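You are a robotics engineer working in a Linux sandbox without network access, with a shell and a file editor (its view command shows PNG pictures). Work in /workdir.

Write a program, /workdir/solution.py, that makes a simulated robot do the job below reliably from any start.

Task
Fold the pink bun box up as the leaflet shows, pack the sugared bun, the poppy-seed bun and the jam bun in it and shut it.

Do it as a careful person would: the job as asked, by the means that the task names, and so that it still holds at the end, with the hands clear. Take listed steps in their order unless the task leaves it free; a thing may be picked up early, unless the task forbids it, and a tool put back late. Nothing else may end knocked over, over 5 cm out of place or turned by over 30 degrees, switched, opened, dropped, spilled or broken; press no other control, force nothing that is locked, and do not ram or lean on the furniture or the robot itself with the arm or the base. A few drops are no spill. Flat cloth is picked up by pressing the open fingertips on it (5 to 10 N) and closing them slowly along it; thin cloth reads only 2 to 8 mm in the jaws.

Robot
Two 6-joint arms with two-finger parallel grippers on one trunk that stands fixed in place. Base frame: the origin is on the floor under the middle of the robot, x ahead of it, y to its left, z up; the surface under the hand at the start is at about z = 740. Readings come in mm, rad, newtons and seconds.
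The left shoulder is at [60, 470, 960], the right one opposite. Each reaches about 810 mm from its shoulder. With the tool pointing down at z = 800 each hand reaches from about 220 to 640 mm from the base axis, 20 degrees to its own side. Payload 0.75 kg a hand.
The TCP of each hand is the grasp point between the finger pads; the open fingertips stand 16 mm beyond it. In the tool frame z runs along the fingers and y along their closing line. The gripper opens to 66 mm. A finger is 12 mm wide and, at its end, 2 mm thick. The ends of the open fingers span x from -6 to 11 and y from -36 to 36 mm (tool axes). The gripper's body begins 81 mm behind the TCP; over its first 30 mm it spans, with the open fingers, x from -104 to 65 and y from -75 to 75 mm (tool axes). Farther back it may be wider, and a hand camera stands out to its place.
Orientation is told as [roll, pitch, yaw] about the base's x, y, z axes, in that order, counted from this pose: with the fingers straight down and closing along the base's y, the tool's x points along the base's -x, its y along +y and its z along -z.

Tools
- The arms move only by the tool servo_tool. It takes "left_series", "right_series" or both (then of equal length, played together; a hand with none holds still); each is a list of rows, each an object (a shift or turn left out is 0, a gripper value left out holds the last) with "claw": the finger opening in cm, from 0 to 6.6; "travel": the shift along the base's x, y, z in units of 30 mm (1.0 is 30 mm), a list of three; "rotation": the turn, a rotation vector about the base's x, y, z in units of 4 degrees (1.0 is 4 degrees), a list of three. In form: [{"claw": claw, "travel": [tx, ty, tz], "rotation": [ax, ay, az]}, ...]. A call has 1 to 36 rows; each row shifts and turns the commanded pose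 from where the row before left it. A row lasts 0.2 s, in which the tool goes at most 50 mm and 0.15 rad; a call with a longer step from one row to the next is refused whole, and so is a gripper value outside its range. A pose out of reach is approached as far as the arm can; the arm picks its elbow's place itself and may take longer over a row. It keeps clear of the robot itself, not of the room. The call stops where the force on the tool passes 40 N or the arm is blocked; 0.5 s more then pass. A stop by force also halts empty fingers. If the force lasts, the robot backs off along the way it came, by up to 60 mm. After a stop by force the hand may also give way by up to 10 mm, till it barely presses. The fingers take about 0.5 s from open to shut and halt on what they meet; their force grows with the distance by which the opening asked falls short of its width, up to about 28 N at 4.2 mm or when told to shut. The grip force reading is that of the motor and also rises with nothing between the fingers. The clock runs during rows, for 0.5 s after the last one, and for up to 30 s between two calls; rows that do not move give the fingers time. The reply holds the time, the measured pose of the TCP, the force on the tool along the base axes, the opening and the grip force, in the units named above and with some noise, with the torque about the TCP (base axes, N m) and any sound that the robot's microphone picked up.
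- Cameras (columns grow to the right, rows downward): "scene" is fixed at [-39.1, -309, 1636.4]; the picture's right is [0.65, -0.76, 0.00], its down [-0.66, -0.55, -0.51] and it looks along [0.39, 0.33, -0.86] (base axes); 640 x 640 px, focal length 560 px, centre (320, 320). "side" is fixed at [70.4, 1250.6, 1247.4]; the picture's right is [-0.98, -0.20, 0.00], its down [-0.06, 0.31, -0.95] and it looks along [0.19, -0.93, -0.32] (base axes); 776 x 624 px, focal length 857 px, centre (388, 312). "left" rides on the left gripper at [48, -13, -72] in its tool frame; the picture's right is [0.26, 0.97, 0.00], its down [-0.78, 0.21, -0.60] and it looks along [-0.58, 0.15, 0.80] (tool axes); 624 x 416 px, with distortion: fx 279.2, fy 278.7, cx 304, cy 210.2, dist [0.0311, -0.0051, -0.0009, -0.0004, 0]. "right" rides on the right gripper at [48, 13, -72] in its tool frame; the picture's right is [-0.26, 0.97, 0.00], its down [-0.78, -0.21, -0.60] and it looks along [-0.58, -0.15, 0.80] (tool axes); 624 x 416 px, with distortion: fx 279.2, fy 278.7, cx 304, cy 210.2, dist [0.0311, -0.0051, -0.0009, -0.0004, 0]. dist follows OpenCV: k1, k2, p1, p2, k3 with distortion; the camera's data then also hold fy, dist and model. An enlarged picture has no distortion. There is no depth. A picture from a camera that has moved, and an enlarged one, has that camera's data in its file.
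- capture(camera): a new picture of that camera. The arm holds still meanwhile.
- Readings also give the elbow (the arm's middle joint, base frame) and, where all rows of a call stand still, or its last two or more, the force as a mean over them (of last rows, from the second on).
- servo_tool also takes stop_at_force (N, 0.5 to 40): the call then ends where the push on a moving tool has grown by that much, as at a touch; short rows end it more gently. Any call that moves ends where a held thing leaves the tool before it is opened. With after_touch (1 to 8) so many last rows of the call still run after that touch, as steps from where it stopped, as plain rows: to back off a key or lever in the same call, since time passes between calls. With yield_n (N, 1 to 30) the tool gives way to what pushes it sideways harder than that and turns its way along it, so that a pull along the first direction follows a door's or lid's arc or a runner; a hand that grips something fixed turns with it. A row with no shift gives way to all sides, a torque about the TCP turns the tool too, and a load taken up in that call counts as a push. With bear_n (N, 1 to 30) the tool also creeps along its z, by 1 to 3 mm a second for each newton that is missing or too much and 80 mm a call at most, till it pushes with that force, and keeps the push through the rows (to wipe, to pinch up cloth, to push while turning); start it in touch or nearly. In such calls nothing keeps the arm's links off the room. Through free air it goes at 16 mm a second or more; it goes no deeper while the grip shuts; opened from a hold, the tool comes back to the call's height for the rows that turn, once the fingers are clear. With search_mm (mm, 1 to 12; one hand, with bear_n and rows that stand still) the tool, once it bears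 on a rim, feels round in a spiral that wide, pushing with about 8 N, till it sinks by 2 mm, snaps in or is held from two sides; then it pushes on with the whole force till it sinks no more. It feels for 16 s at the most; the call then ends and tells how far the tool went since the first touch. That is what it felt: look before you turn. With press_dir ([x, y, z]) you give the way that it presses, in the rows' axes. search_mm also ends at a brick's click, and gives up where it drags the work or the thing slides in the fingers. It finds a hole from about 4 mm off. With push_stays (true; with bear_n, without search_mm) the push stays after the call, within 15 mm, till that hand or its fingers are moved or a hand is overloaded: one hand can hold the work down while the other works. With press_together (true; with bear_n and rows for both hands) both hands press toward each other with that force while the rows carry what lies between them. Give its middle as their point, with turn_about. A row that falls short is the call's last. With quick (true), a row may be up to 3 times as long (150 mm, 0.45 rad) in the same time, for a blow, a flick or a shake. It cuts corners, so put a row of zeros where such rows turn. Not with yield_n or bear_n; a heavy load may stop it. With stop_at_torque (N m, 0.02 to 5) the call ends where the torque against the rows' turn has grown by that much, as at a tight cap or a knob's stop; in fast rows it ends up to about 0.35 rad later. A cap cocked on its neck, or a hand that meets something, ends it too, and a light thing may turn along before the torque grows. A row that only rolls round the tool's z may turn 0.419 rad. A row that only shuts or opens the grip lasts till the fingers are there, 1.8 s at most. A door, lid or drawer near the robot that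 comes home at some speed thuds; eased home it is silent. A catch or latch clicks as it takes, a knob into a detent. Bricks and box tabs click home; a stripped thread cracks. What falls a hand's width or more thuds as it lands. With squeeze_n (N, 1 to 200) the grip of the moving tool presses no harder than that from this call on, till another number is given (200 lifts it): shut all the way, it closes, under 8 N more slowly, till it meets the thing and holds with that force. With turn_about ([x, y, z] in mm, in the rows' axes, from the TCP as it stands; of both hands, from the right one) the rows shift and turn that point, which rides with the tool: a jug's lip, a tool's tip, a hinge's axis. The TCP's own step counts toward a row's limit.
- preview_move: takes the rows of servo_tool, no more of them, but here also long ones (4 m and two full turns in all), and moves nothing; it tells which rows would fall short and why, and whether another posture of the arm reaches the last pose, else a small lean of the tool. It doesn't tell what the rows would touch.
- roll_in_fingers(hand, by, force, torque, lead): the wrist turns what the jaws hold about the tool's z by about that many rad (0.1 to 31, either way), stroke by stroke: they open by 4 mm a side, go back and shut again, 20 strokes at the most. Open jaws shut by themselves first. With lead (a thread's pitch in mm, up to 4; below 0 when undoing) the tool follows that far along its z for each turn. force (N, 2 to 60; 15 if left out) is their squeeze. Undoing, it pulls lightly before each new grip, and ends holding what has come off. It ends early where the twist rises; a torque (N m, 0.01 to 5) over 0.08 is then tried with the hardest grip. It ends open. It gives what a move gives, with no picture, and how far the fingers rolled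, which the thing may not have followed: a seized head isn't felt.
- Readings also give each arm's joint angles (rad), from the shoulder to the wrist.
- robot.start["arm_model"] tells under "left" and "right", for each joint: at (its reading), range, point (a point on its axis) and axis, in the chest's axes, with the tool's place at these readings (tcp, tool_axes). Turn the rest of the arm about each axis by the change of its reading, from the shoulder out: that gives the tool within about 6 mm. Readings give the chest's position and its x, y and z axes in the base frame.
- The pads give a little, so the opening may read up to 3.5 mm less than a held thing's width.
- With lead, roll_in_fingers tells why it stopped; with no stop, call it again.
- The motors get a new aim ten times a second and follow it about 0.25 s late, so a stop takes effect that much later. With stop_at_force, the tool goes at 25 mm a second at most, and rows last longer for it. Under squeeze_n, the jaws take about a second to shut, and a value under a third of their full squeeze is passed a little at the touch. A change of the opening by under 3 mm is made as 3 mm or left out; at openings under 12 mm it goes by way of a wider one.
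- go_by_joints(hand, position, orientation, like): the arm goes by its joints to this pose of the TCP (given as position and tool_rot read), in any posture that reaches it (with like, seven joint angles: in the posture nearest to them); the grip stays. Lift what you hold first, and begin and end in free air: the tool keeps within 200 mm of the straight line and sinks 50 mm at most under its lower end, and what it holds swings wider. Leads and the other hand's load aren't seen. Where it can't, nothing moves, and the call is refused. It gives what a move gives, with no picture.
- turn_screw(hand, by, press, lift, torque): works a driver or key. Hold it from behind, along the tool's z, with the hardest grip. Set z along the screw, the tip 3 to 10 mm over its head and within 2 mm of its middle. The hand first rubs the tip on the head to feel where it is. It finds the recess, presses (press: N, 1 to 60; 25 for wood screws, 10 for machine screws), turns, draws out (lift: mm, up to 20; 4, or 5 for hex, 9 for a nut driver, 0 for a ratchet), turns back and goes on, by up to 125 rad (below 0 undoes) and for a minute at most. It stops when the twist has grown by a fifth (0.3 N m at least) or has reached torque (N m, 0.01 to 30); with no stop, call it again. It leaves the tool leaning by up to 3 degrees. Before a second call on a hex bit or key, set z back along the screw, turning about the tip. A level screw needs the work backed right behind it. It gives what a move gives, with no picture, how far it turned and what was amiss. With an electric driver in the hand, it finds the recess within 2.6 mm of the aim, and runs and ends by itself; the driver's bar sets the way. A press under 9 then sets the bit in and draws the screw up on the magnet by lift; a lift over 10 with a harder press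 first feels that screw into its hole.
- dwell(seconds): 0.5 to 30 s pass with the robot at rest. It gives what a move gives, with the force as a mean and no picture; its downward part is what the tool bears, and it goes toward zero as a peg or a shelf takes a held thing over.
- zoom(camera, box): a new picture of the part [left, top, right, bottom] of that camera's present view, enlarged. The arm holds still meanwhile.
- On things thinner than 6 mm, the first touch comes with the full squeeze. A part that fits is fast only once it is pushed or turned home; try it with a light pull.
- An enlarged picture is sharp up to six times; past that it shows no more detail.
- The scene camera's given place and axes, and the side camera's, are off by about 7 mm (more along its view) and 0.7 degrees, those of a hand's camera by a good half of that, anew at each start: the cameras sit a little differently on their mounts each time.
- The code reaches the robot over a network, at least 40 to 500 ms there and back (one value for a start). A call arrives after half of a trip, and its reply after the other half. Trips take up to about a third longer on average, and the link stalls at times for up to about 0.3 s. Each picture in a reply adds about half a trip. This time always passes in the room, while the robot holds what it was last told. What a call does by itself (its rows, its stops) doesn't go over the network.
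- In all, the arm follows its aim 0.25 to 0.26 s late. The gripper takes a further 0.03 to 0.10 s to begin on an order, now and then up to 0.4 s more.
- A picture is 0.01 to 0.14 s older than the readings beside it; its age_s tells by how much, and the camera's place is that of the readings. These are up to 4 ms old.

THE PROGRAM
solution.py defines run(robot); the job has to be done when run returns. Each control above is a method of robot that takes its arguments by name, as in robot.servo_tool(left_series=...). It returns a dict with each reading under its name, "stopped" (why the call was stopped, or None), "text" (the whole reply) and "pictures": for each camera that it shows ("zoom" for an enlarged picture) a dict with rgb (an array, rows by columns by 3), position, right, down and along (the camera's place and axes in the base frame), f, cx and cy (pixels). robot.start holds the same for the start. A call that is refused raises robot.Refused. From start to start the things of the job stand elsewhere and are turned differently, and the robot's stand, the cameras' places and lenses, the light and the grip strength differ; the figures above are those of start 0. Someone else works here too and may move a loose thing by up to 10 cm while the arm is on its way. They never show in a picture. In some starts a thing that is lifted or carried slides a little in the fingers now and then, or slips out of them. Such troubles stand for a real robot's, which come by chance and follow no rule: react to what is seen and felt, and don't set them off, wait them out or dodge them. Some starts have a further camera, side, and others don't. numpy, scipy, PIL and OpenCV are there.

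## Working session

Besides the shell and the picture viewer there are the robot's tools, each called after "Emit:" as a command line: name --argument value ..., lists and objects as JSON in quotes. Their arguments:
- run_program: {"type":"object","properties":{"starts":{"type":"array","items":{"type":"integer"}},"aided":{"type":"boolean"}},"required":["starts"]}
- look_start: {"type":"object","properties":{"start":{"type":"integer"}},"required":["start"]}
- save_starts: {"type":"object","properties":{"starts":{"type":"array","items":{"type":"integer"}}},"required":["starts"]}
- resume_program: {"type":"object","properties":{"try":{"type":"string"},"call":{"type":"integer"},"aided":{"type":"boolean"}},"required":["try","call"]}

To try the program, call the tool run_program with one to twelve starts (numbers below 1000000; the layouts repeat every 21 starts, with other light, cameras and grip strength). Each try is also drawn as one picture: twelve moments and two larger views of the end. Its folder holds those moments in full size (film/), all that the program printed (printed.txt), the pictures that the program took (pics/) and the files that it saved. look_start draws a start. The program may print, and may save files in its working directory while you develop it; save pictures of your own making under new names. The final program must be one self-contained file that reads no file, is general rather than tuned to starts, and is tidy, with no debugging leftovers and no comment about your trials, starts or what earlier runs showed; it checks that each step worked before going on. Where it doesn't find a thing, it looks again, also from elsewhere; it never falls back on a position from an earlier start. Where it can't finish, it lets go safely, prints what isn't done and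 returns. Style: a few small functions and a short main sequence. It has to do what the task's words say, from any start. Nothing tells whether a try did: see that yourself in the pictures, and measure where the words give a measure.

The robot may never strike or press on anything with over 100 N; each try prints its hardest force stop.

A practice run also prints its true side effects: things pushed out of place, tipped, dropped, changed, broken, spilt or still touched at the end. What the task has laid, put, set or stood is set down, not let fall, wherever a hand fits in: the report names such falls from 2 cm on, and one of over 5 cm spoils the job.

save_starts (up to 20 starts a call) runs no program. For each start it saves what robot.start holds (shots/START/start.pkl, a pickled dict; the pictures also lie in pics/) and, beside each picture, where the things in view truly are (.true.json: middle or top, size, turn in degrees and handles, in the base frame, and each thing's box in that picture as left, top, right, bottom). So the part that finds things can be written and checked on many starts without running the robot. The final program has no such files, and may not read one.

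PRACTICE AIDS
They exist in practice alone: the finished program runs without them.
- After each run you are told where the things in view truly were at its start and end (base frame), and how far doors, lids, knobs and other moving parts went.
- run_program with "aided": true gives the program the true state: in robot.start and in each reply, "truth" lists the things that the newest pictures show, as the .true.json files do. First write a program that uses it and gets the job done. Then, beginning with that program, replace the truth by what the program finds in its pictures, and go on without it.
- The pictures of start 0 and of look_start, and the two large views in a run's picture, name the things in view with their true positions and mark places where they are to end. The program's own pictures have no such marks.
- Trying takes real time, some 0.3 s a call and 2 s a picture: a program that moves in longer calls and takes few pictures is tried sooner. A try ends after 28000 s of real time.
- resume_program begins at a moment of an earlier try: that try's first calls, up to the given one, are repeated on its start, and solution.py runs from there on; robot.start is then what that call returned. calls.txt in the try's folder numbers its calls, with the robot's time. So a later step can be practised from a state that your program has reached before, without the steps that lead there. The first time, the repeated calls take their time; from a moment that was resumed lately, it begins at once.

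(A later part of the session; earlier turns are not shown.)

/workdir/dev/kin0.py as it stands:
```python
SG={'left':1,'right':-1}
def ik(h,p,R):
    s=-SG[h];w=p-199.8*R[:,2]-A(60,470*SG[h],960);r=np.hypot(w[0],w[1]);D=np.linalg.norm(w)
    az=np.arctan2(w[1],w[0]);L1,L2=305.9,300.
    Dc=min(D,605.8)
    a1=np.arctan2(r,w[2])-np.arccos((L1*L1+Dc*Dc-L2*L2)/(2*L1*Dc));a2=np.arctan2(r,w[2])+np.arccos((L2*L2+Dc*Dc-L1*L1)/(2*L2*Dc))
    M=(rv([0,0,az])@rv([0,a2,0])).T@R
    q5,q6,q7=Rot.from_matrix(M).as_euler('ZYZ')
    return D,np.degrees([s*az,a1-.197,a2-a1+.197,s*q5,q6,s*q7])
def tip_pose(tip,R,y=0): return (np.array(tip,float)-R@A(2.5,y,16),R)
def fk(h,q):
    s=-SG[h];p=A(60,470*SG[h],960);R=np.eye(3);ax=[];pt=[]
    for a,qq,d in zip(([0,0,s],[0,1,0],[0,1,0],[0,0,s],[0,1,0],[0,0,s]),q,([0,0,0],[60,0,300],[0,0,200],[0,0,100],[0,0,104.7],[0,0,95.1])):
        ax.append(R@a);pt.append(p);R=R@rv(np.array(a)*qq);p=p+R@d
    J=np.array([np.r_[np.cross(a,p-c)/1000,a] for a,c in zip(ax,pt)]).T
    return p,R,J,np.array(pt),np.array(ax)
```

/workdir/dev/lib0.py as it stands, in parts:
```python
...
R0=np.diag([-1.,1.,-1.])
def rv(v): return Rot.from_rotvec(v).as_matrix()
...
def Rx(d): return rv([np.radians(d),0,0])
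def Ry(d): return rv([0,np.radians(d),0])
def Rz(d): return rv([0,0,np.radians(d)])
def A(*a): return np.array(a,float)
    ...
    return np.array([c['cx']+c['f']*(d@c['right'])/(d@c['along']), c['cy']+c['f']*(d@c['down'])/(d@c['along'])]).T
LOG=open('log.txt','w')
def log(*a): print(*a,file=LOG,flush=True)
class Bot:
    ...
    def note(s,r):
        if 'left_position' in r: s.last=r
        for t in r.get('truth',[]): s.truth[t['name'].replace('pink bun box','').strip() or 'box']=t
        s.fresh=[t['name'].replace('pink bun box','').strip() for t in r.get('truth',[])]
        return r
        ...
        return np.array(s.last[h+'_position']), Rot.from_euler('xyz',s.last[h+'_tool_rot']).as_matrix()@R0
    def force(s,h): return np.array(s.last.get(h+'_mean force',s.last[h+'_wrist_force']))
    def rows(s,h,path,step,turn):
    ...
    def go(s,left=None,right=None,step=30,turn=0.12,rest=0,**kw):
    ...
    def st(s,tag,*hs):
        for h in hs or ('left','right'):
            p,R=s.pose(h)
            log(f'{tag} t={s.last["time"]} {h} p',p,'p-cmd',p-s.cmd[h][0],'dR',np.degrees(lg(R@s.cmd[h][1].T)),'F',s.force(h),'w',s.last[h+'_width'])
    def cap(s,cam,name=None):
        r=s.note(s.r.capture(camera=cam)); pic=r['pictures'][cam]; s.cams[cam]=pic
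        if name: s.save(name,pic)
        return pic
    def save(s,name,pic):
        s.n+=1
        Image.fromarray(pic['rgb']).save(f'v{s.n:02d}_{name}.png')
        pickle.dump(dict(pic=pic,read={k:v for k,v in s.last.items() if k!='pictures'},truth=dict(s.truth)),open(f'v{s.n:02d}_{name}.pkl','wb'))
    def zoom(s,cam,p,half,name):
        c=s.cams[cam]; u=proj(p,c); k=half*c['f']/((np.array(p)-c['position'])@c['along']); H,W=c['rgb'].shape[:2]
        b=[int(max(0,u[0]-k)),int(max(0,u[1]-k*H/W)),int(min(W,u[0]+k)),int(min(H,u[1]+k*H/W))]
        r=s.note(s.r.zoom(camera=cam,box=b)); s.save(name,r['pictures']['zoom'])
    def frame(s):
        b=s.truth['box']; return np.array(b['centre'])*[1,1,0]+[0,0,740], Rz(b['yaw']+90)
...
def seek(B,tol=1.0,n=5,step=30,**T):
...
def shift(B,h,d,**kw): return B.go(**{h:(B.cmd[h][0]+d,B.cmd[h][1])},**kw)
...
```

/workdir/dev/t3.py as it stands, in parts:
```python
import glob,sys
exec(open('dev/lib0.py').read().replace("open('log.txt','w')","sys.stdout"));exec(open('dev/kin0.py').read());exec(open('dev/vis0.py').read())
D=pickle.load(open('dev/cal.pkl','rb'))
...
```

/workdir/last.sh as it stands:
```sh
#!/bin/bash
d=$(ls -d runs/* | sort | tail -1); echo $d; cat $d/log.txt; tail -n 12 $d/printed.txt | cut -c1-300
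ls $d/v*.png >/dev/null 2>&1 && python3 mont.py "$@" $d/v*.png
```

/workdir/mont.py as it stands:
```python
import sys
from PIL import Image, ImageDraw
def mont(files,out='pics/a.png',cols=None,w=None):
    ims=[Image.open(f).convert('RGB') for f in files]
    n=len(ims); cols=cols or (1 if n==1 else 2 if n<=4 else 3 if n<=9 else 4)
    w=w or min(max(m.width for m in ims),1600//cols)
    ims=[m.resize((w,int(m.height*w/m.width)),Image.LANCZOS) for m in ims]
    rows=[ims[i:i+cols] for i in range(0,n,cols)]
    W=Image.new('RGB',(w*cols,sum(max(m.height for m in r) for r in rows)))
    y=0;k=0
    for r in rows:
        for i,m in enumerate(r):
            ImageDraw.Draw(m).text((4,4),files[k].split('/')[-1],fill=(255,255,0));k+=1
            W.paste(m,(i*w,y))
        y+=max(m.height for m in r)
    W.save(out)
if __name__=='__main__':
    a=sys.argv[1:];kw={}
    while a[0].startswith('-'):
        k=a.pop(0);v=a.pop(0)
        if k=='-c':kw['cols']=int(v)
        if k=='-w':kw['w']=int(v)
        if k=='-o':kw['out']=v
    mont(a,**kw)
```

```bash
cd /workdir; cat > dev/e5.py <<'E'
def run(robot):
    B=Bot(robot); o,F=B.frame(); data=[]
    def joints(h,p,R):
        q=np.radians(ik(h,p,R)[1]); 
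        r=B.note(robot.go_by_joints(hand=h,position=list(p),orientation=list(Rot.from_matrix(R@R0).as_euler('xyz')),like=list(np.insert(q,2,0))))
        B.cmd[h]=(p,R); log(r['text'][:120].replace('\n',' ')); B.st('joints',h)
    joints('left',A(300,162,900),R0)
    joints('right',A(300,-400,900),R0)
    B.cap('left','l')
    for b in ([160,90,320,197],[330,150,490,257]):
        B.save('tipz',robot.zoom(camera='left',box=b)['pictures']['zoom'])
    c=B.cams['side'];p=A(330,700,1050)
    d=p+A(0,0,40)-c['position'];d/=np.linalg.norm(d);z=A(0,0,-1)+d*d[2];z/=np.linalg.norm(z)
    R=np.array([np.cross(-d,z),-d,z]).T
    B.go(left=(A(330,400,1050),R0))
    for k,cl in ((0,66),(-90,66),(-90,0)):
        seek(B,left=(p,R@Rz(k),cl)); B.st('side','left'); B.zoom('side',p+A(0,0,60),150,'g'); B.zoom('side',p+A(0,0,15),65,'g')
    B.go(left=(A(330,400,1050),R0,0))
    # slow free moves and presses
    def rec(h,r,q0,tag): data.append(dict(h=h,cmd=B.cmd[h],q0=q0,tag=tag,r={k:v for k,v in r.items() if k.startswith(h)}))
    rng=np.random.default_rng(0)
    for h,p,R in (('left',A(300,430,800),R0),('left',A(520,330,800),R0),('left',A(330,400,800),Ry(-35)@R0),('right',A(260,-60,800),Rx(30)@R0),('right',A(300,-380,800),R0),('right',A(260,-20,800),R0)):
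        B.go(**{h:[(B.cmd[h][0]*[1,1,0]+[0,0,900],R,0),(p+A(0,0,100),R),(p+A(0,0,20),R)]})
        for i in range(10):
            q0=B.last[h+'_joint angles'];r=B.go(**{h:(p+A(0,0,20)+rng.normal(0,14,3),rv(rng.normal(0,.04,3))@R)},step=6,turn=.02);rec(h,r,q0,'free')
        B.go(**{h:(p-A(0,0,25),R)})
        for i in range(20):
            q0=B.last[h+'_joint angles'];r=shift(B,h,A(0,0,-3),rest=2);rec(h,r,q0,'press')
            if B.force(h)[2]>16: break
        for dd in ([2,0,0],)*2+([-2,0,0],)*4+([2,0,0],)*2+([0,2,0],)*2+([0,-2,0],)*4:
            q0=B.last[h+'_joint angles'];r=shift(B,h,A(*dd),rest=2);rec(h,r,q0,'side')
    pickle.dump(data,open('data.pkl','wb'))
E
cat dev/lib0.py dev/kin0.py dev/e5.py > solution.py
```

```text
(no output)
```

Emit:
run_program --starts '[0]' --aided true

```text
start 0: the program ran to its end; ended at 341 s after 228 calls; force stops 1, the hardest at 40 N; side effects: bb box right inner is still touched; bb box left inner is still touched; picture: runs/008_start0/film.png
truly, at the start (base frame, mm): pink bun box middle [282.0, 162.0, 741.0], turned -104.0 degrees; sugared bun middle [297.0, -202.0, 762.0], turned 97.0 degrees; pink bun box inside top [286.0, 162.0, 742.0], turned -104.0 degrees; poppy-seed bun middle [381.0, -192.0, 762.0], turned 167.0 degrees; jam bun middle [465.0, -182.0, 762.0], turned -123.0 degrees; pink bun box back wall middle [364.0, 142.0, 741.0], turned to -0.0 degrees (shut 90.0, open 0.0); pink bun box lid middle [445.0, 122.0, 741.0], turned to -0.0 degrees (shut 90.0, open 0.0); pink bun box left back ear middle [393.0, 266.0, 741.0], turned to 0.0 degrees (shut 90.0, open 0.0); bun platter middle [381.0, -192.0, 745.0], turned -83.0 degrees; pink bun box left lid wing middle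 [475.0, 239.0, 741.0], turned to 0.0 degrees (shut 90.0, open 0.0); pink bun box left outer wall middle [315.0, 295.0, 741.0], turned to -0.0 degrees (shut 90.0, open 0.0); pink bun box right inner wall middle [233.0, -35.0, 741.0], turned to 0.0 degrees (shut 90.0, open 0.0); pink bun box right back ear middle [332.0, 19.0, 741.0], turned to 0.0 degrees (shut 90.0, open 0.0); pink bun box left wall top middle [323.0, 328.0, 741.0], turned to 0.0 degrees (shut 90.0, open 0.0); pink bun box tuck flap middle [523.0, 103.0, 741.0], turned to -0.0 degrees (shut 90.0, open 0.0); pink bun box right wall top middle [241.0, -3.0, 741.0], turned to 0.0 degrees (shut 90.0, open 0.0)
truly, at the end (base frame, mm): pink bun box middle [287.0, 168.0, 741.0], turned -105.0 degrees; sugared bun middle [297.0, -202.0, 762.0], turned 97.0 degrees; pink bun box inside top [291.0, 167.0, 742.0], turned -105.0 degrees; poppy-seed bun middle [381.0, -192.0, 762.0], turned 167.0 degrees; jam bun middle [465.0, -182.0, 762.0], turned -123.0 degrees; pink bun box right inner wall middle [236.0, -28.0, 741.0], turned to 0.9 degrees (shut 90.0, open 0.0); pink bun box right wall top middle [244.0, 4.0, 741.0], turned to -0.8 degrees (shut 90.0, open 0.0); pink bun box left inner wall middle [339.0, 365.0, 741.0], turned to 0.1 degrees (shut 90.0, open 0.0); pink bun box right outer wall middle [252.0, 36.0, 741.0], turned to -0.1 degrees (shut 90.0, open 0.0); pink bun box left wall top middle [331.0, 333.0, 741.0], turned to -0.1 degrees (shut 90.0, open 0.0); pink bun box right back ear middle [335.0, 24.0, 741.0], turned to -0.0 degrees (shut 90.0, open 0.0); pink bun box left outer wall middle [322.0, 301.0, 741.0], turned to 0.0 degrees (shut 90.0, open 0.0); pink bun box left front ear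 middle [240.0, 312.0, 741.0], turned to -0.0 degrees (shut 90.0, open 0.0); pink bun box left back ear middle [400.0, 270.0, 741.0], turned to 0.0 degrees (shut 90.0, open 0.0); pink bun box right lid wing middle [420.0, 8.0, 741.0], turned to 0.2 degrees (shut 90.0, open 0.0); pink bun box back wall middle [369.0, 147.0, 741.0], turned to 0.0 degrees (shut 90.0, open 0.0)
truly, parts that move: pink bun box back wall turns from 90 (shut) to 0 (open) degrees: -0 at the start, -0.1 to -0 on the way, 0 at the end; pink bun box lid turns from 90 (shut) to 0 (open) degrees: -0 at the start, -0 to -0 on the way, -0 at the end; pink bun box left back ear turns from 90 (shut) to 0 (open) degrees: 0 at the start, 0 to 0 on the way, 0 at the end; pink bun box left lid wing turns from 90 (shut) to 0 (open) degrees: 0 at the start, 0 to 0.1 on the way, 0.1 at the end; pink bun box left outer wall turns from 90 (shut) to 0 (open) degrees: -0 at the start, -0 to -0 on the way, 0 at the end; pink bun box right inner wall turns from 90 (shut) to 0 (open) degrees: 0 at the start, 0 to 0.9 on the way, 0.9 at the end; pink bun box right back ear turns from 90 (shut) to 0 (open) degrees: 0 at the start, 0 to 0 on the way, -0 at the end; pink bun box left wall top turns from 90 (shut) to 0 (open) degrees: 0 at the start, -0.2 to 0 on the way, -0.1 at the end
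```

```bash
cd /workdir; ./last.sh
```

```text
runs/008_start0
time: 1.2 left_position: [299.6, 164.5, 889.9] left_tool_rot: [0.019, 0.019, -0.003] left_wrist_force: [4.4, -4.3, -1.1]
joints t=1.2 left p [299.6 164.5 889.9] p-cmd [ -0.4   2.5 -10.1] dR [ 1.1  1.1 -0.2] F [ 4.4 -4.3 -1.1] w 66.0
time: 3.1 left_position: [299.3, 164.8, 889.9] left_tool_rot: [0.021, 0.019, 0.0] left_wrist_force: [3.5, -2.4, -1.0] le
joints t=3.1 right p [ 298.5 -398.8  896.2] p-cmd [-1.5  1.2 -3.8] dR [-0.4  1.   0.1] F [ 3.8  2.2 -0.9] w 66.0
side t=10.3 left p [ 330.4  700.8 1049.8] p-cmd [-3.5 -4.2 -8.3] dR [-0.8  1.3  0. ] F [-3.9 -1.7 -2.7] w 66.0
side t=18.9 left p [ 329.6  700.6 1051.9] p-cmd [-1.8 -2.8 -8.1] dR [-0.9  1.1  0.3] F [-1.2 -0.7 -1.5] w 66.0
side t=25.4 left p [ 330.   701.9 1051.1] p-cmd [ -1.5  -0.3 -12.4] dR [-1.2  1.9  0.2] F [-1.   0.5 -2.6] w 0.0
STOP stopped in row 3 (right hand): the force on the tool passed its limit at 40 N (the readings are from after the stop); the commanded pose is now the measured one
```

View /workdir/pics/a.png

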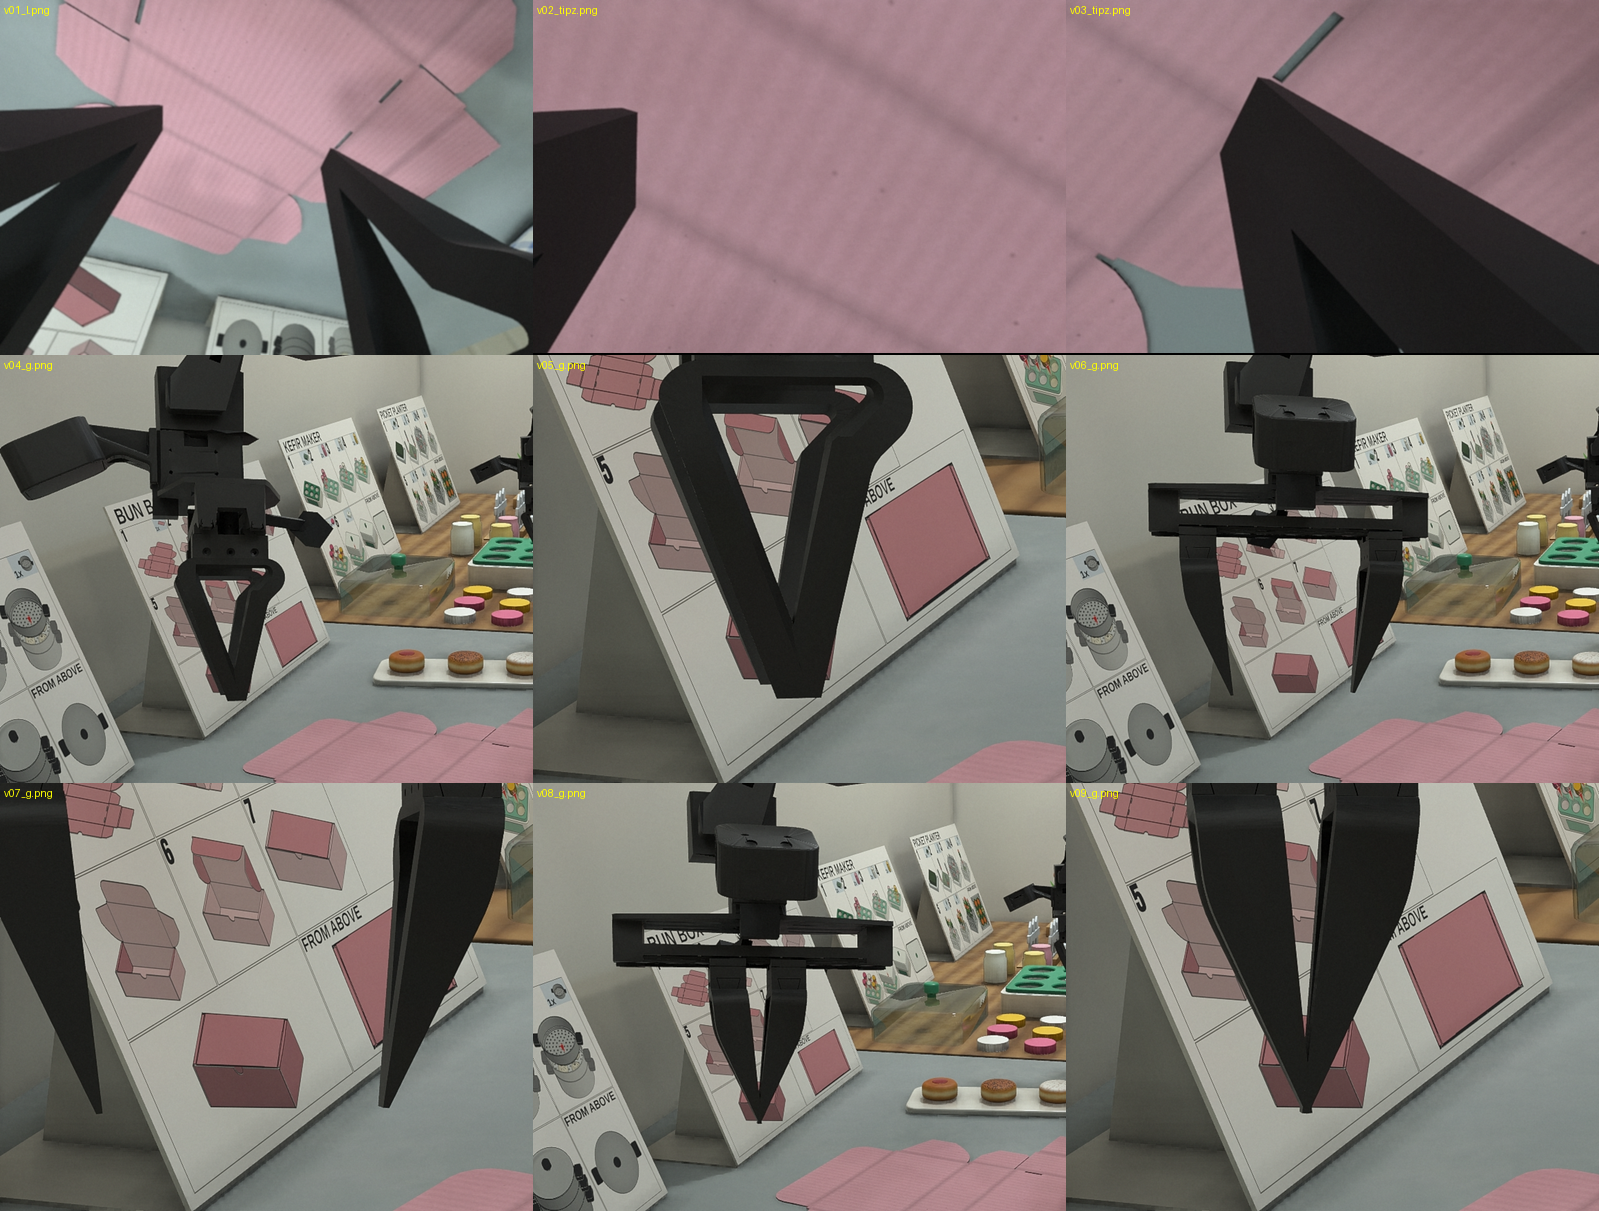

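```bash
cd /workdir; cat > dev/t2.py <<'E'
import glob,sys
from scipy.optimize import least_squares
exec(open('dev/lib0.py').read().replace("open('log.txt','w')","sys.stdout"));exec(open('dev/kin0.py').read())
def grav(h,q):
    p,R,J,pt,ax=fk(h,q)
    ms=[(0.8,(pt[1]+pt[2])/2),(0.8,(pt[2]+pt[4])/2),(0.9,pt[4]*.45+p*.55-R[:,0]*12)]
    return np.array([sum(m*9.81*np.cross(c-pt[j],[0,0,1])@ax[j]/1000 for (m,c),k in zip(ms,(1,2,5)) if k>=j) for j in range(6)])
data=pickle.load(open('runs/008_start0/data.pkl','rb'))
E=[]
for d in data+pickle.load(open('runs/007_start14/data.pkl','rb')):
    h=d['h'];r=d['r'];q=np.delete(r[h+'_joint angles'],2);p,R,J,pt,ax=fk(h,q)
    E.append((np.array([(pt[2]-pt[1])/306,(pt[4]-pt[2])/300,R[:,2],R[:,0],R[:,1],[0,0,1]]).T,r[h+'_position']-p))
print('len',np.linalg.lstsq(np.vstack([e[0] for e in E]),np.concatenate([e[1] for e in E]),rcond=None)[0].round(2).tolist())
for i,d in enumerate(data):
    h=d['h'];r=d['r'];q=np.delete(r[h+'_joint angles'],2);q0=np.delete(d['q0'],2)
    p,R,J,pt,ax=fk(h,q)
    qc=np.radians(ik(h,*d['cmd'])[1]); RM=Rot.from_euler('xyz',r[h+'_tool_rot']).as_matrix()@R0
    qm=np.radians(ik(h,np.array(r[h+'_position']),RM)[1])
    f=np.array(r.get(h+'_mean force',r[h+'_wrist_force']))
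    if d['tag']=='free' and data[i-1]['tag']!='free': print(h,p,np.degrees(q),'G',grav(h,q))
    if i in range(0,75) or i>len(data)-30 : print(d['tag'][0],''.join('+' if x>.0015 else '-' if x<-.0015 else '0' for x in q-q0),((qc-qm)*1000).round().astype(int),f,-J.T@np.r_[f,r[h+'_ft_torque']],r[h+'_position'][2])
E
python3 dev/t2.py
```

```text
len [-0.41, -0.1, -0.19, 0.02, 0.03, 0.28]
left [297.  426.8 823.1] [ 10.5  -0.5 142.9  -0.3  37.5  10.9] G [ 0.  -3.6 -2.4 -0.  -0.1  0. ]
f --+-+0 [ -5 -15 -10  -7   8  11] [ 2.1 -1.2 -2.7] [-0.2 -0.2  0.6 -0.1  0.6  0. ] 823.3
f -+-+-- [-10  -2 -14  -3  -5  -8] [-3.9 -0.3  0.9] [-0.2 -0.4 -1.7 -0.  -0.9 -0. ] 807.1
f +-+--+ [  3 -20  -1   1   5   0] [ 4.1 -0.7 -2.3] [-0.   0.1  1.5  0.   0.8  0. ] 798.3
f -+--++ [ -5   2 -15   1  -1  -4] [-2.9  1.1  0. ] [ 0.1 -0.4 -1.3  0.1 -0.5  0. ] 816.1
f -+-+-- [-11  -2 -13   5  -1 -19] [-4.4  0.   1.2] [-0.2 -0.4 -1.8 -0.1 -1.  -0. ] 806.9
f +-+-++ [ 0 -7 -5 -5  2 -3] [ 3.7 -0.2 -3.2] [ 0.1 -0.1  1.2  0.1  0.8  0. ] 815.3
f +-0-++ [ -4 -12  -2  -7   1  -3] [ 3.2 -0.8 -2.1] [-0.1 -0.1  1.   0.   0.6  0. ] 827.7
f -+-++- [ -7  -3 -12   1   2  -6] [-4.3 -0.6  0.5] [-0.3 -0.4 -1.7 -0.1 -0.8 -0. ] 820.8
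f --++-- [-10 -17   2   8  -5 -23] [ 4.  -0.6 -2. ] [-0.  -0.   1.3 -0.1  0.8 -0. ] 821.0
f +-+--+ [ -3 -13   3  -5  -4   0] [ 4.2  0.1 -0.8] [0.1 0.3 1.6 0.1 0.7 0. ] 823.6
p 0+-0-0 [-6 -1 -8  5 -9 -5] [-3.6  0.8  2.1] [-0.  -0.3 -1.6  0.  -0.8  0. ] 770.9
p 0+-0-0 [-6 -4 -5  5 -8 -6] [-2.6  0.1  1.8] [-0.2 -0.1 -1.1  0.  -0.6  0.1] 767.5
p 0+00-+ [-5 -3 -4  6 -7 -8] [-1.8  0.5  2.4] [ 0.   0.1 -0.7  0.1 -0.5  0. ] 764.7
p 0+00-0 [ -6   1  -4   6 -13  -8] [-2.2  0.6  1.8] [-0.  -0.1 -1.   0.1 -0.5  0.1] 762.7
p 0+00-+ [ -6  -1  -3   6 -12 -11] [-2.4  1.1  2.4] [ 0.  -0.  -1.   0.2 -0.6  0.1] 759.4
p 0+-0-0 [ -5   1  -4   7 -12 -11] [-3.2  1.7  8.3] [ 0.3  1.2 -0.9  0.1 -0.8 -0. ] 756.8
p -00-00 [ -4  13  -4   7 -24 -11] [-7.   2.5 24.3] [ 0.3  4.1 -1.2  0.1 -1.8  0. ] 756.7
s 000000 [ -6  16 -10   7 -20 -12] [-10.6   3.   31.4] [ 0.3  5.2 -2.   0.1 -2.4  0. ] 756.7
s 0+-0+0 [ -6  17 -14   5 -23 -10] [-14.7   2.7  35. ] [-0.   5.2 -3.6  0.  -3.3  0.1] 756.6
s 000000 [ -6  13  -6  10 -27 -15] [-12.2   3.2  35.8] [ 0.2  5.7 -2.5  0.1 -2.9  0. ] 756.6
s 000000 [ -5  11   1  10 -31 -14] [-8.3  2.  35. ] [ 0.1  6.1 -0.9  0.  -2.4  0. ] 756.7
s 0-+0-0 [ -2   9   5   6 -29  -8] [-7.1  2.2 32.8] [ 0.2  5.9 -0.5  0.1 -2.1  0. ] 756.7
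s 0-+0-0 [ -1   8   8   9 -26  -9] [-5.6  1.9 31. ] [ 0.2  5.8  0.1  0.1 -1.7  0. ] 756.7
s 00+000 [ -3  11   1   9 -22 -11] [-6.2  1.1 30.8] [ 0.   5.7 -0.1  0.  -1.7  0. ] 756.7
s 000000 [ -5  14  -6   9 -18 -13] [-7.4  1.5 31. ] [ 0.   5.6 -0.6  0.  -1.9  0. ] 756.7
s 000000 [-13  13  -5   9 -19 -21] [-7.8  0.4 30.3] [-0.2  5.4 -0.8 -0.1 -1.9 -0. ] 756.7
s 000+0- [-21  13  -4   6 -19 -24] [-6.5 -2.4 29.8] [-0.8  5.5 -0.1 -0.3 -1.7 -0. ] 756.7
s 000000 [-12  13  -5   6 -18 -16] [-7.  -1.9 26.5] [-0.8  4.8 -0.5 -0.2 -1.6  0.1] 756.6
s 000--0 [ -4  14  -7   6 -18  -7] [-7.2  1.3 26.4] [-0.1  4.6 -0.9  0.1 -1.7  0.1] 756.6
s 000-++ [  4  15  -8   9 -18  -6] [-9.   4.3 30.1] [ 0.5  5.1 -1.5  0.3 -2.2  0.1] 756.7
s 000-0+ [ 11  15  -8  13 -19 -10] [-9.1  7.6 31.8] [ 1.3  5.4 -1.6  0.5 -2.3  0.1] 756.7
left [505.9 318.4 825. ] [18.3 34.9 84.5  1.3 63.8 17.4] G [ 0.  -7.9 -3.4 -0.  -0.  -0. ]
f +--+++ [  4 -32 -15   2   0  -4] [ 0.2 -0.1 -3.2] [-0.1 -1.4 -0.7  0.1  0.1  0.1] 825.5
f -+-+-- [ -7  -1 -26   3   1  -9] [-6.3  0.7  1.1] [-0.4 -0.5 -2.  -0.1 -1.4 -0.1] 821.5
f +---++ [  0 -32 -10  -4  -3   0] [ 2.4 -0.1 -2.8] [ 0.3 -1.   0.1  0.1  0.5  0. ] 826.7
f --+--- [ -5 -31  -4  -3   1  -9] [ 6.1 -1.6 -2.5] [ 0.  -0.3  1.6 -0.1  1.2 -0.1] 807.1
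f +-+--+ [  2 -28  -7  -7   3   5] [ 6.8 -1.9 -3. ] [ 0.  -0.3  1.9  0.1  1.5  0. ] 813.5
f -+-++- [ -6  -5 -16   1  -5  -9] [-5.8  1.3  1.9] [-0.1 -0.1 -1.8  0.  -1.2 -0. ] 807.8
f ++-+0+ [  2  -3 -21   2   2  -3] [-5.7  2.2  1.1] [ 0.1 -0.6 -2.   0.2 -1.3  0.1] 794.3
f +-+-++ [  6 -32  -3  -6  -2   3] [ 7.1 -2.7 -1.4] [-0.2  0.3  2.3 -0.1  1.4  0.1] 816.0
f +-+--+ [ -2 -29   0  -8  -6   4] [ 6.1 -2.7 -1.6] [-0.4  0.3  2.1 -0.1  1.2  0.1] 798.8
f ++--++ [  4  -1 -28  -4  10   4] [-6.9  2.7  1. ] [ 0.2 -0.4 -2.2  0.1 -1.5  0. ] 832.2
p 0++0-0 [ -7  -4  -2  -2  -5 -10] [ 0.7 -0.6  2.1] [-0.1  1.1  0.8 -0.2  0.1 -0.1] 769.6
p 0+00-0 [ -8  -3  -3   1  -6 -12] [ 0.9 -0.8  1.8] [-0.2  1.   0.7 -0.2  0.1 -0.1] 766.7
p -++0-- [-6 -4 -5  1 -3 -9] [ 0.9 -0.9  1.9] [-0.2  1.   0.8 -0.1  0.1 -0.1] 763.2
p 0+00-0 [-6 -1 -7  1 -4 -8] [ 1.1 -0.7  2. ] [-0.1  1.1  0.8 -0.1  0.1 -0.1] 761.1
p 0+0--0 [-5 -2 -6 -2 -3 -6] [ 1.2 -0.8  2. ] [-0.1  1.2  0.9 -0.2  0.2 -0.1] 757.7
p 0+00-0 [-5  3 -8 -1 -4 -6] [-0.5 -0.3  6.4] [-0.1  2.9  1.2 -0.1 -0.2 -0.1] 756.4
p 000000 [ -5   9  -8  -1 -10  -6] [-2.5  0.6 10.3] [-0.   4.2  1.2 -0.  -0.8 -0. ] 756.4
p 0-+0-- [ -5  16 -10   0 -13  -7] [-3.9  0.5 15.7] [-0.2  6.4  1.9 -0.2 -1.1 -0.1] 756.3
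p 0000-0 [ -5  22 -11   0 -19  -7] [-5.2  1.5 20.7] [-0.1  8.4  2.3 -0.1 -1.5  0. ] 756.3
s 0+-0+0 [ -6  27 -20   0 -14  -8] [-13.8   3.7  22.7] [-0.2  7.8 -0.4 -0.2 -3.  -0. ] 756.3
s 0+-0+0 [ -7  29 -24  -1 -17  -8] [-16.9   4.2  23.6] [-0.4  7.7 -1.3 -0.2 -3.6 -0.1] 756.3
s 000000 [ -6  24 -14  -1 -22  -7] [-13.3   3.2  23.3] [-0.4  8.1 -0.1 -0.2 -3.  -0. ] 756.3
s 000000 [ -5  19  -4  -1 -28  -6] [-7.5  2.  22.4] [-0.1  8.6  1.7 -0.1 -2.1 -0. ] 756.3
s 0-+0-0 [ -4  18  -2   1 -21  -6] [-5.7  1.7 21.9] [ 0.   8.8  2.4 -0.1 -1.6 -0. ] 756.3
s 0-+0-0 [ -2  17   0   0 -17  -5] [-4.   1.5 20.7] [ 0.1  8.6  2.8 -0.1 -1.2 -0. ] 756.4
s 00-000 [ -3  22  -9   0 -12  -6] [-9.2  2.5 20.8] [-0.2  7.9  1.1 -0.1 -2.  -0. ] 756.3
s 0+-0+0 [ -4  25 -16  -1 -11  -4] [-12.6   3.7  22.4] [-0.1  7.9  0.1 -0.1 -2.7 -0. ] 756.3
s 00-0+0 [ -8  24 -13  -1 -12  -8] [-10.    2.   20.4] [-0.4  7.6  0.7 -0.2 -2.2 -0.1] 756.3
s 000+0- [-13  22 -10  -1 -14 -10] [-8.   1.4 20.9] [-0.5  8.1  1.5 -0.2 -1.9 -0. ] 756.4
s 000000 [ -9  24 -13  -1 -12  -6] [-9.   1.9 21.4] [-0.4  8.2  1.3 -0.2 -2.   0. ] 756.3
s 0+0000 [ -4  25 -16  -1 -11  -2] [-11.7   3.   21. ] [-0.3  7.5  0.2 -0.1 -2.5  0. ] 756.3
s 000000 [ -1  27 -20  -1  -9   2] [-10.8   3.7  21.1] [ 0.1  7.7  0.4  0.  -2.4  0.1] 756.3
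s 00--++ [  3  28 -21   0 -10   3] [-12.9   4.8  21.9] [ 0.3  7.6 -0.3  0.1 -2.9  0.1] 756.3
left [339.1 409.7 820.5] [  16.    -0.8  158.1 -155.4   13.1  169.5] G [ 0.  -3.3 -2.1 -0.   0.6 -0. ]
f -+0--+ [-12   4  -3 -28   8  17] [ 2.7 -1.8 -1.7] [-0.3  0.   1.1  0.1 -0.3  0. ] 820.6
f ++++++ [ 10   4  -7  33   2 -20] [1.5 0.1 2.1] [ 0.1  0.6  0.9  0.1 -0.4  0.1] 811.9
f ---+-- [ -2  -8 -21  46   1 -46] [-2.   0.2 -2.2] [-0.  -0.8 -1.3 -0.1  0.2 -0. ] 814.0
f +-+-++ [ -5  -6   4 -28   4  28] [ 3.2 -2.7 -1.3] [-0.5  0.3  1.5  0.2  0.   0. ] 823.3
f ++--++ [ -4  -4 -16   1  -6  -9] [-1.7  1.5  2.8] [ 0.3  0.3 -0.6 -0.1 -0.   0. ] 790.5
f --+--- [-20 -13   7 -52   2  32] [ 2.2 -2.4 -3.5] [-0.5 -0.4  0.7  0.1  0.  -0. ] 805.1
f -+---+ [  -28    12    -5   -90    17 -6168] [-4.  -1.8  4.4] [-1.3  0.7 -0.6  0.7  0.2  0.6] 803.2
f +-++-- [ -4  -6  -1 -38   2  33] [ 2.1 -1.8 -1.5] [-0.3 -0.   0.8  0.   0.2 -0. ] 842.6
f -+-0-- [ -3   5 -14 -27   3  22] [-4.2  0.2  0.8] [-0.2 -0.3 -1.6 -0.1  0.3  0. ] 832.3
f +++-++ [ -6   5   5 -30  13  18] [1.5 0.4 2. ] [ 0.2  0.7  0.8  0.  -0.4  0. ] 799.8
p -+0-+0 [-18   4  -2 -34  13  46] [ 0.3 -0.9  4.3] [-0.5  1.1  0.7  0.4 -0.4  0.4] 771.2
right [252.5 -75.3 816.1] [ 57.   20.7 118.6  43.9  22.7  17.4] G [ 0.  -6.3 -2.9  0.1 -0.2 -0.1]
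right [ 312.1 -385.7  828.9] [ 18.4   4.9 133.9   0.2  46.1  17.9] G [ 0.  -4.3 -2.5 -0.  -0.   0. ]
right [278.6 -16.7 821.9] [65.6 45.2 66.3 -3.5 77.5 66.8] G [ 0.  -8.7 -3.5 -0.1  0.1  0. ]
f -+-++- [ -3  -2 -20  15  11 -13] [-3.4 -6.1  0.7] [-0.1 -0.6 -2.1 -0.1 -1.4 -0.1] 819.5
f --++-- [ -3 -30   2  11   1 -13] [ 3.1  5.3 -3. ] [ 0.3 -0.6  1.4  0.1  1.2 -0. ] 815.1
f +0--++ [ 10  -6 -19   8  13  -1] [-2.6 -5.4 -0.4] [-0.  -0.9 -2.1 -0.1 -1.1  0. ] 829.0
f -+-++- [ -1  -1 -23  10  13 -10] [-3.7 -6.5  0.3] [-0.2 -0.9 -2.4 -0.1 -1.4 -0.1] 810.1
f -0++-- [ -2 -34   6  13   5 -10] [ 2.2  6.5 -2.4] [-0.4 -0.   1.8 -0.1  1.3 -0. ] 783.0
f ---++- [  0 -29 -16  11   5 -17] [-0.2  0.  -3.1] [-0.  -1.5 -0.8 -0.1  0.  -0.1] 796.3
p 0++--+ [10 -2 -5  6  4  1] [0.5 0.5 1.9] [0.1 1.  0.6 0.  0.1 0.1] 770.0
p 0+00-0 [ 9 -1 -5  6  4  0] [0.1 0.1 2.2] [ 0.   1.   0.5 -0.  -0.   0. ] 767.4
p 0+00-0 [10  1 -7  6  6  1] [0.4 0.5 1.7] [-0.   0.9  0.6  0.   0.1  0.1] 764.9
p 0++0-0 [ 9 -2 -6  7  5  0] [0.7 0.5 2.1] [0.2 1.1 0.7 0.  0.1 0. ] 760.7
p 0+00-0 [ 9 -2 -6  7  6  0] [0.2 0.1 1.9] [ 0.1  0.9  0.4  0.  -0.   0. ] 757.5
p 00000+ [ 9  2 -8  7  3  0] [-1.1 -3.7  6.1] [ 0.2  2.2 -0.   0.1 -0.8  0. ] 756.1
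p 0000-0 [ 9  8 -8  7  0  0] [-1.1 -3.8  9.9] [ 0.2  4.   0.8  0.1 -0.9  0. ] 756.1
p 000--0 [ 9 15 -9  7 -2  0] [-2.4 -5.7 13.5] [ 0.   5.3  0.9  0.  -1.3  0.1] 756.3
p ++-00+ [  8  20  -6   8 -11  -1] [ -4.1 -10.3  18.6] [ 0.2  6.8  0.2  0.1 -2.3  0. ] 756.3
s 0+-0+0 [ 4 20 -8  9 -7 -6] [ -5.  -10.7  19.1] [-0.   7.   0.1 -0.  -2.4  0. ] 756.1
s 00-000 [  0  22 -12   9  -5 -10] [ -4.9 -10.8  17.5] [ 0.   6.2 -0.3 -0.  -2.4  0. ] 756.1
s 0+-000 [ 4 20 -7  9 -8 -6] [-4.  -8.7 17.1] [-0.   6.4  0.4 -0.  -2.   0. ] 756.1
s 000-00 [  8  17  -1   9 -10  -3] [-1.6 -4.1 16.9] [ 0.   7.2  2.2  0.1 -1.1  0.1] 756.1
s 00000+ [ 11  14   4  10 -13  -2] [-0.8 -3.9 18.3] [ 0.4  8.   2.7  0.1 -1.   0. ] 756.1
s 0-+0-+ [15 14  4 11 -9 -1] [ 0.2 -2.  17.9] [ 0.5  8.3  3.5  0.1 -0.5  0. ] 756.1
s 0-000+ [11 17  0 11 -7 -5] [-0.5 -3.7 17.7] [ 0.6  7.8  2.8  0.1 -0.9 -0. ] 756.1
s 000000 [ 7 19 -5 11 -5 -9] [-1.1 -3.2 17.1] [ 0.2  7.6  2.7  0.  -0.9 -0. ] 756.1
s 0+-0+0 [ 9 21 -9 10 -6 -6] [ -3.9 -10.5  18.4] [ 0.5  6.8  0.2  0.1 -2.2 -0. ] 756.1
s 0+-0+0 [ 10  22 -10  12  -3  -6] [ -4.7 -11.6  19.9] [ 0.3  7.3  0.1  0.1 -2.5 -0. ] 756.2
s 000000 [ 9 16  1 12 -9 -7] [-1.7 -4.8 19.2] [ 0.3  8.2  2.4  0.  -1.3 -0. ] 756.2
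s 0-+0-0 [  7  13   7  12  -8 -10] [-0.4 -0.9 17.3] [ 0.1  8.2  3.6 -0.  -0.4 -0. ] 756.2
s 0-+0-0 [  5  14   5  13   3 -12] [ 0.6  2.  15.1] [-0.1  7.7  4.3 -0.1  0.3 -0.1] 756.2
s 0-+0-0 [  3  15   3  12  13 -13] [ 1.2  4.5 14.1] [-0.3  7.9  5.2 -0.2  0.9 -0.1] 756.2
```

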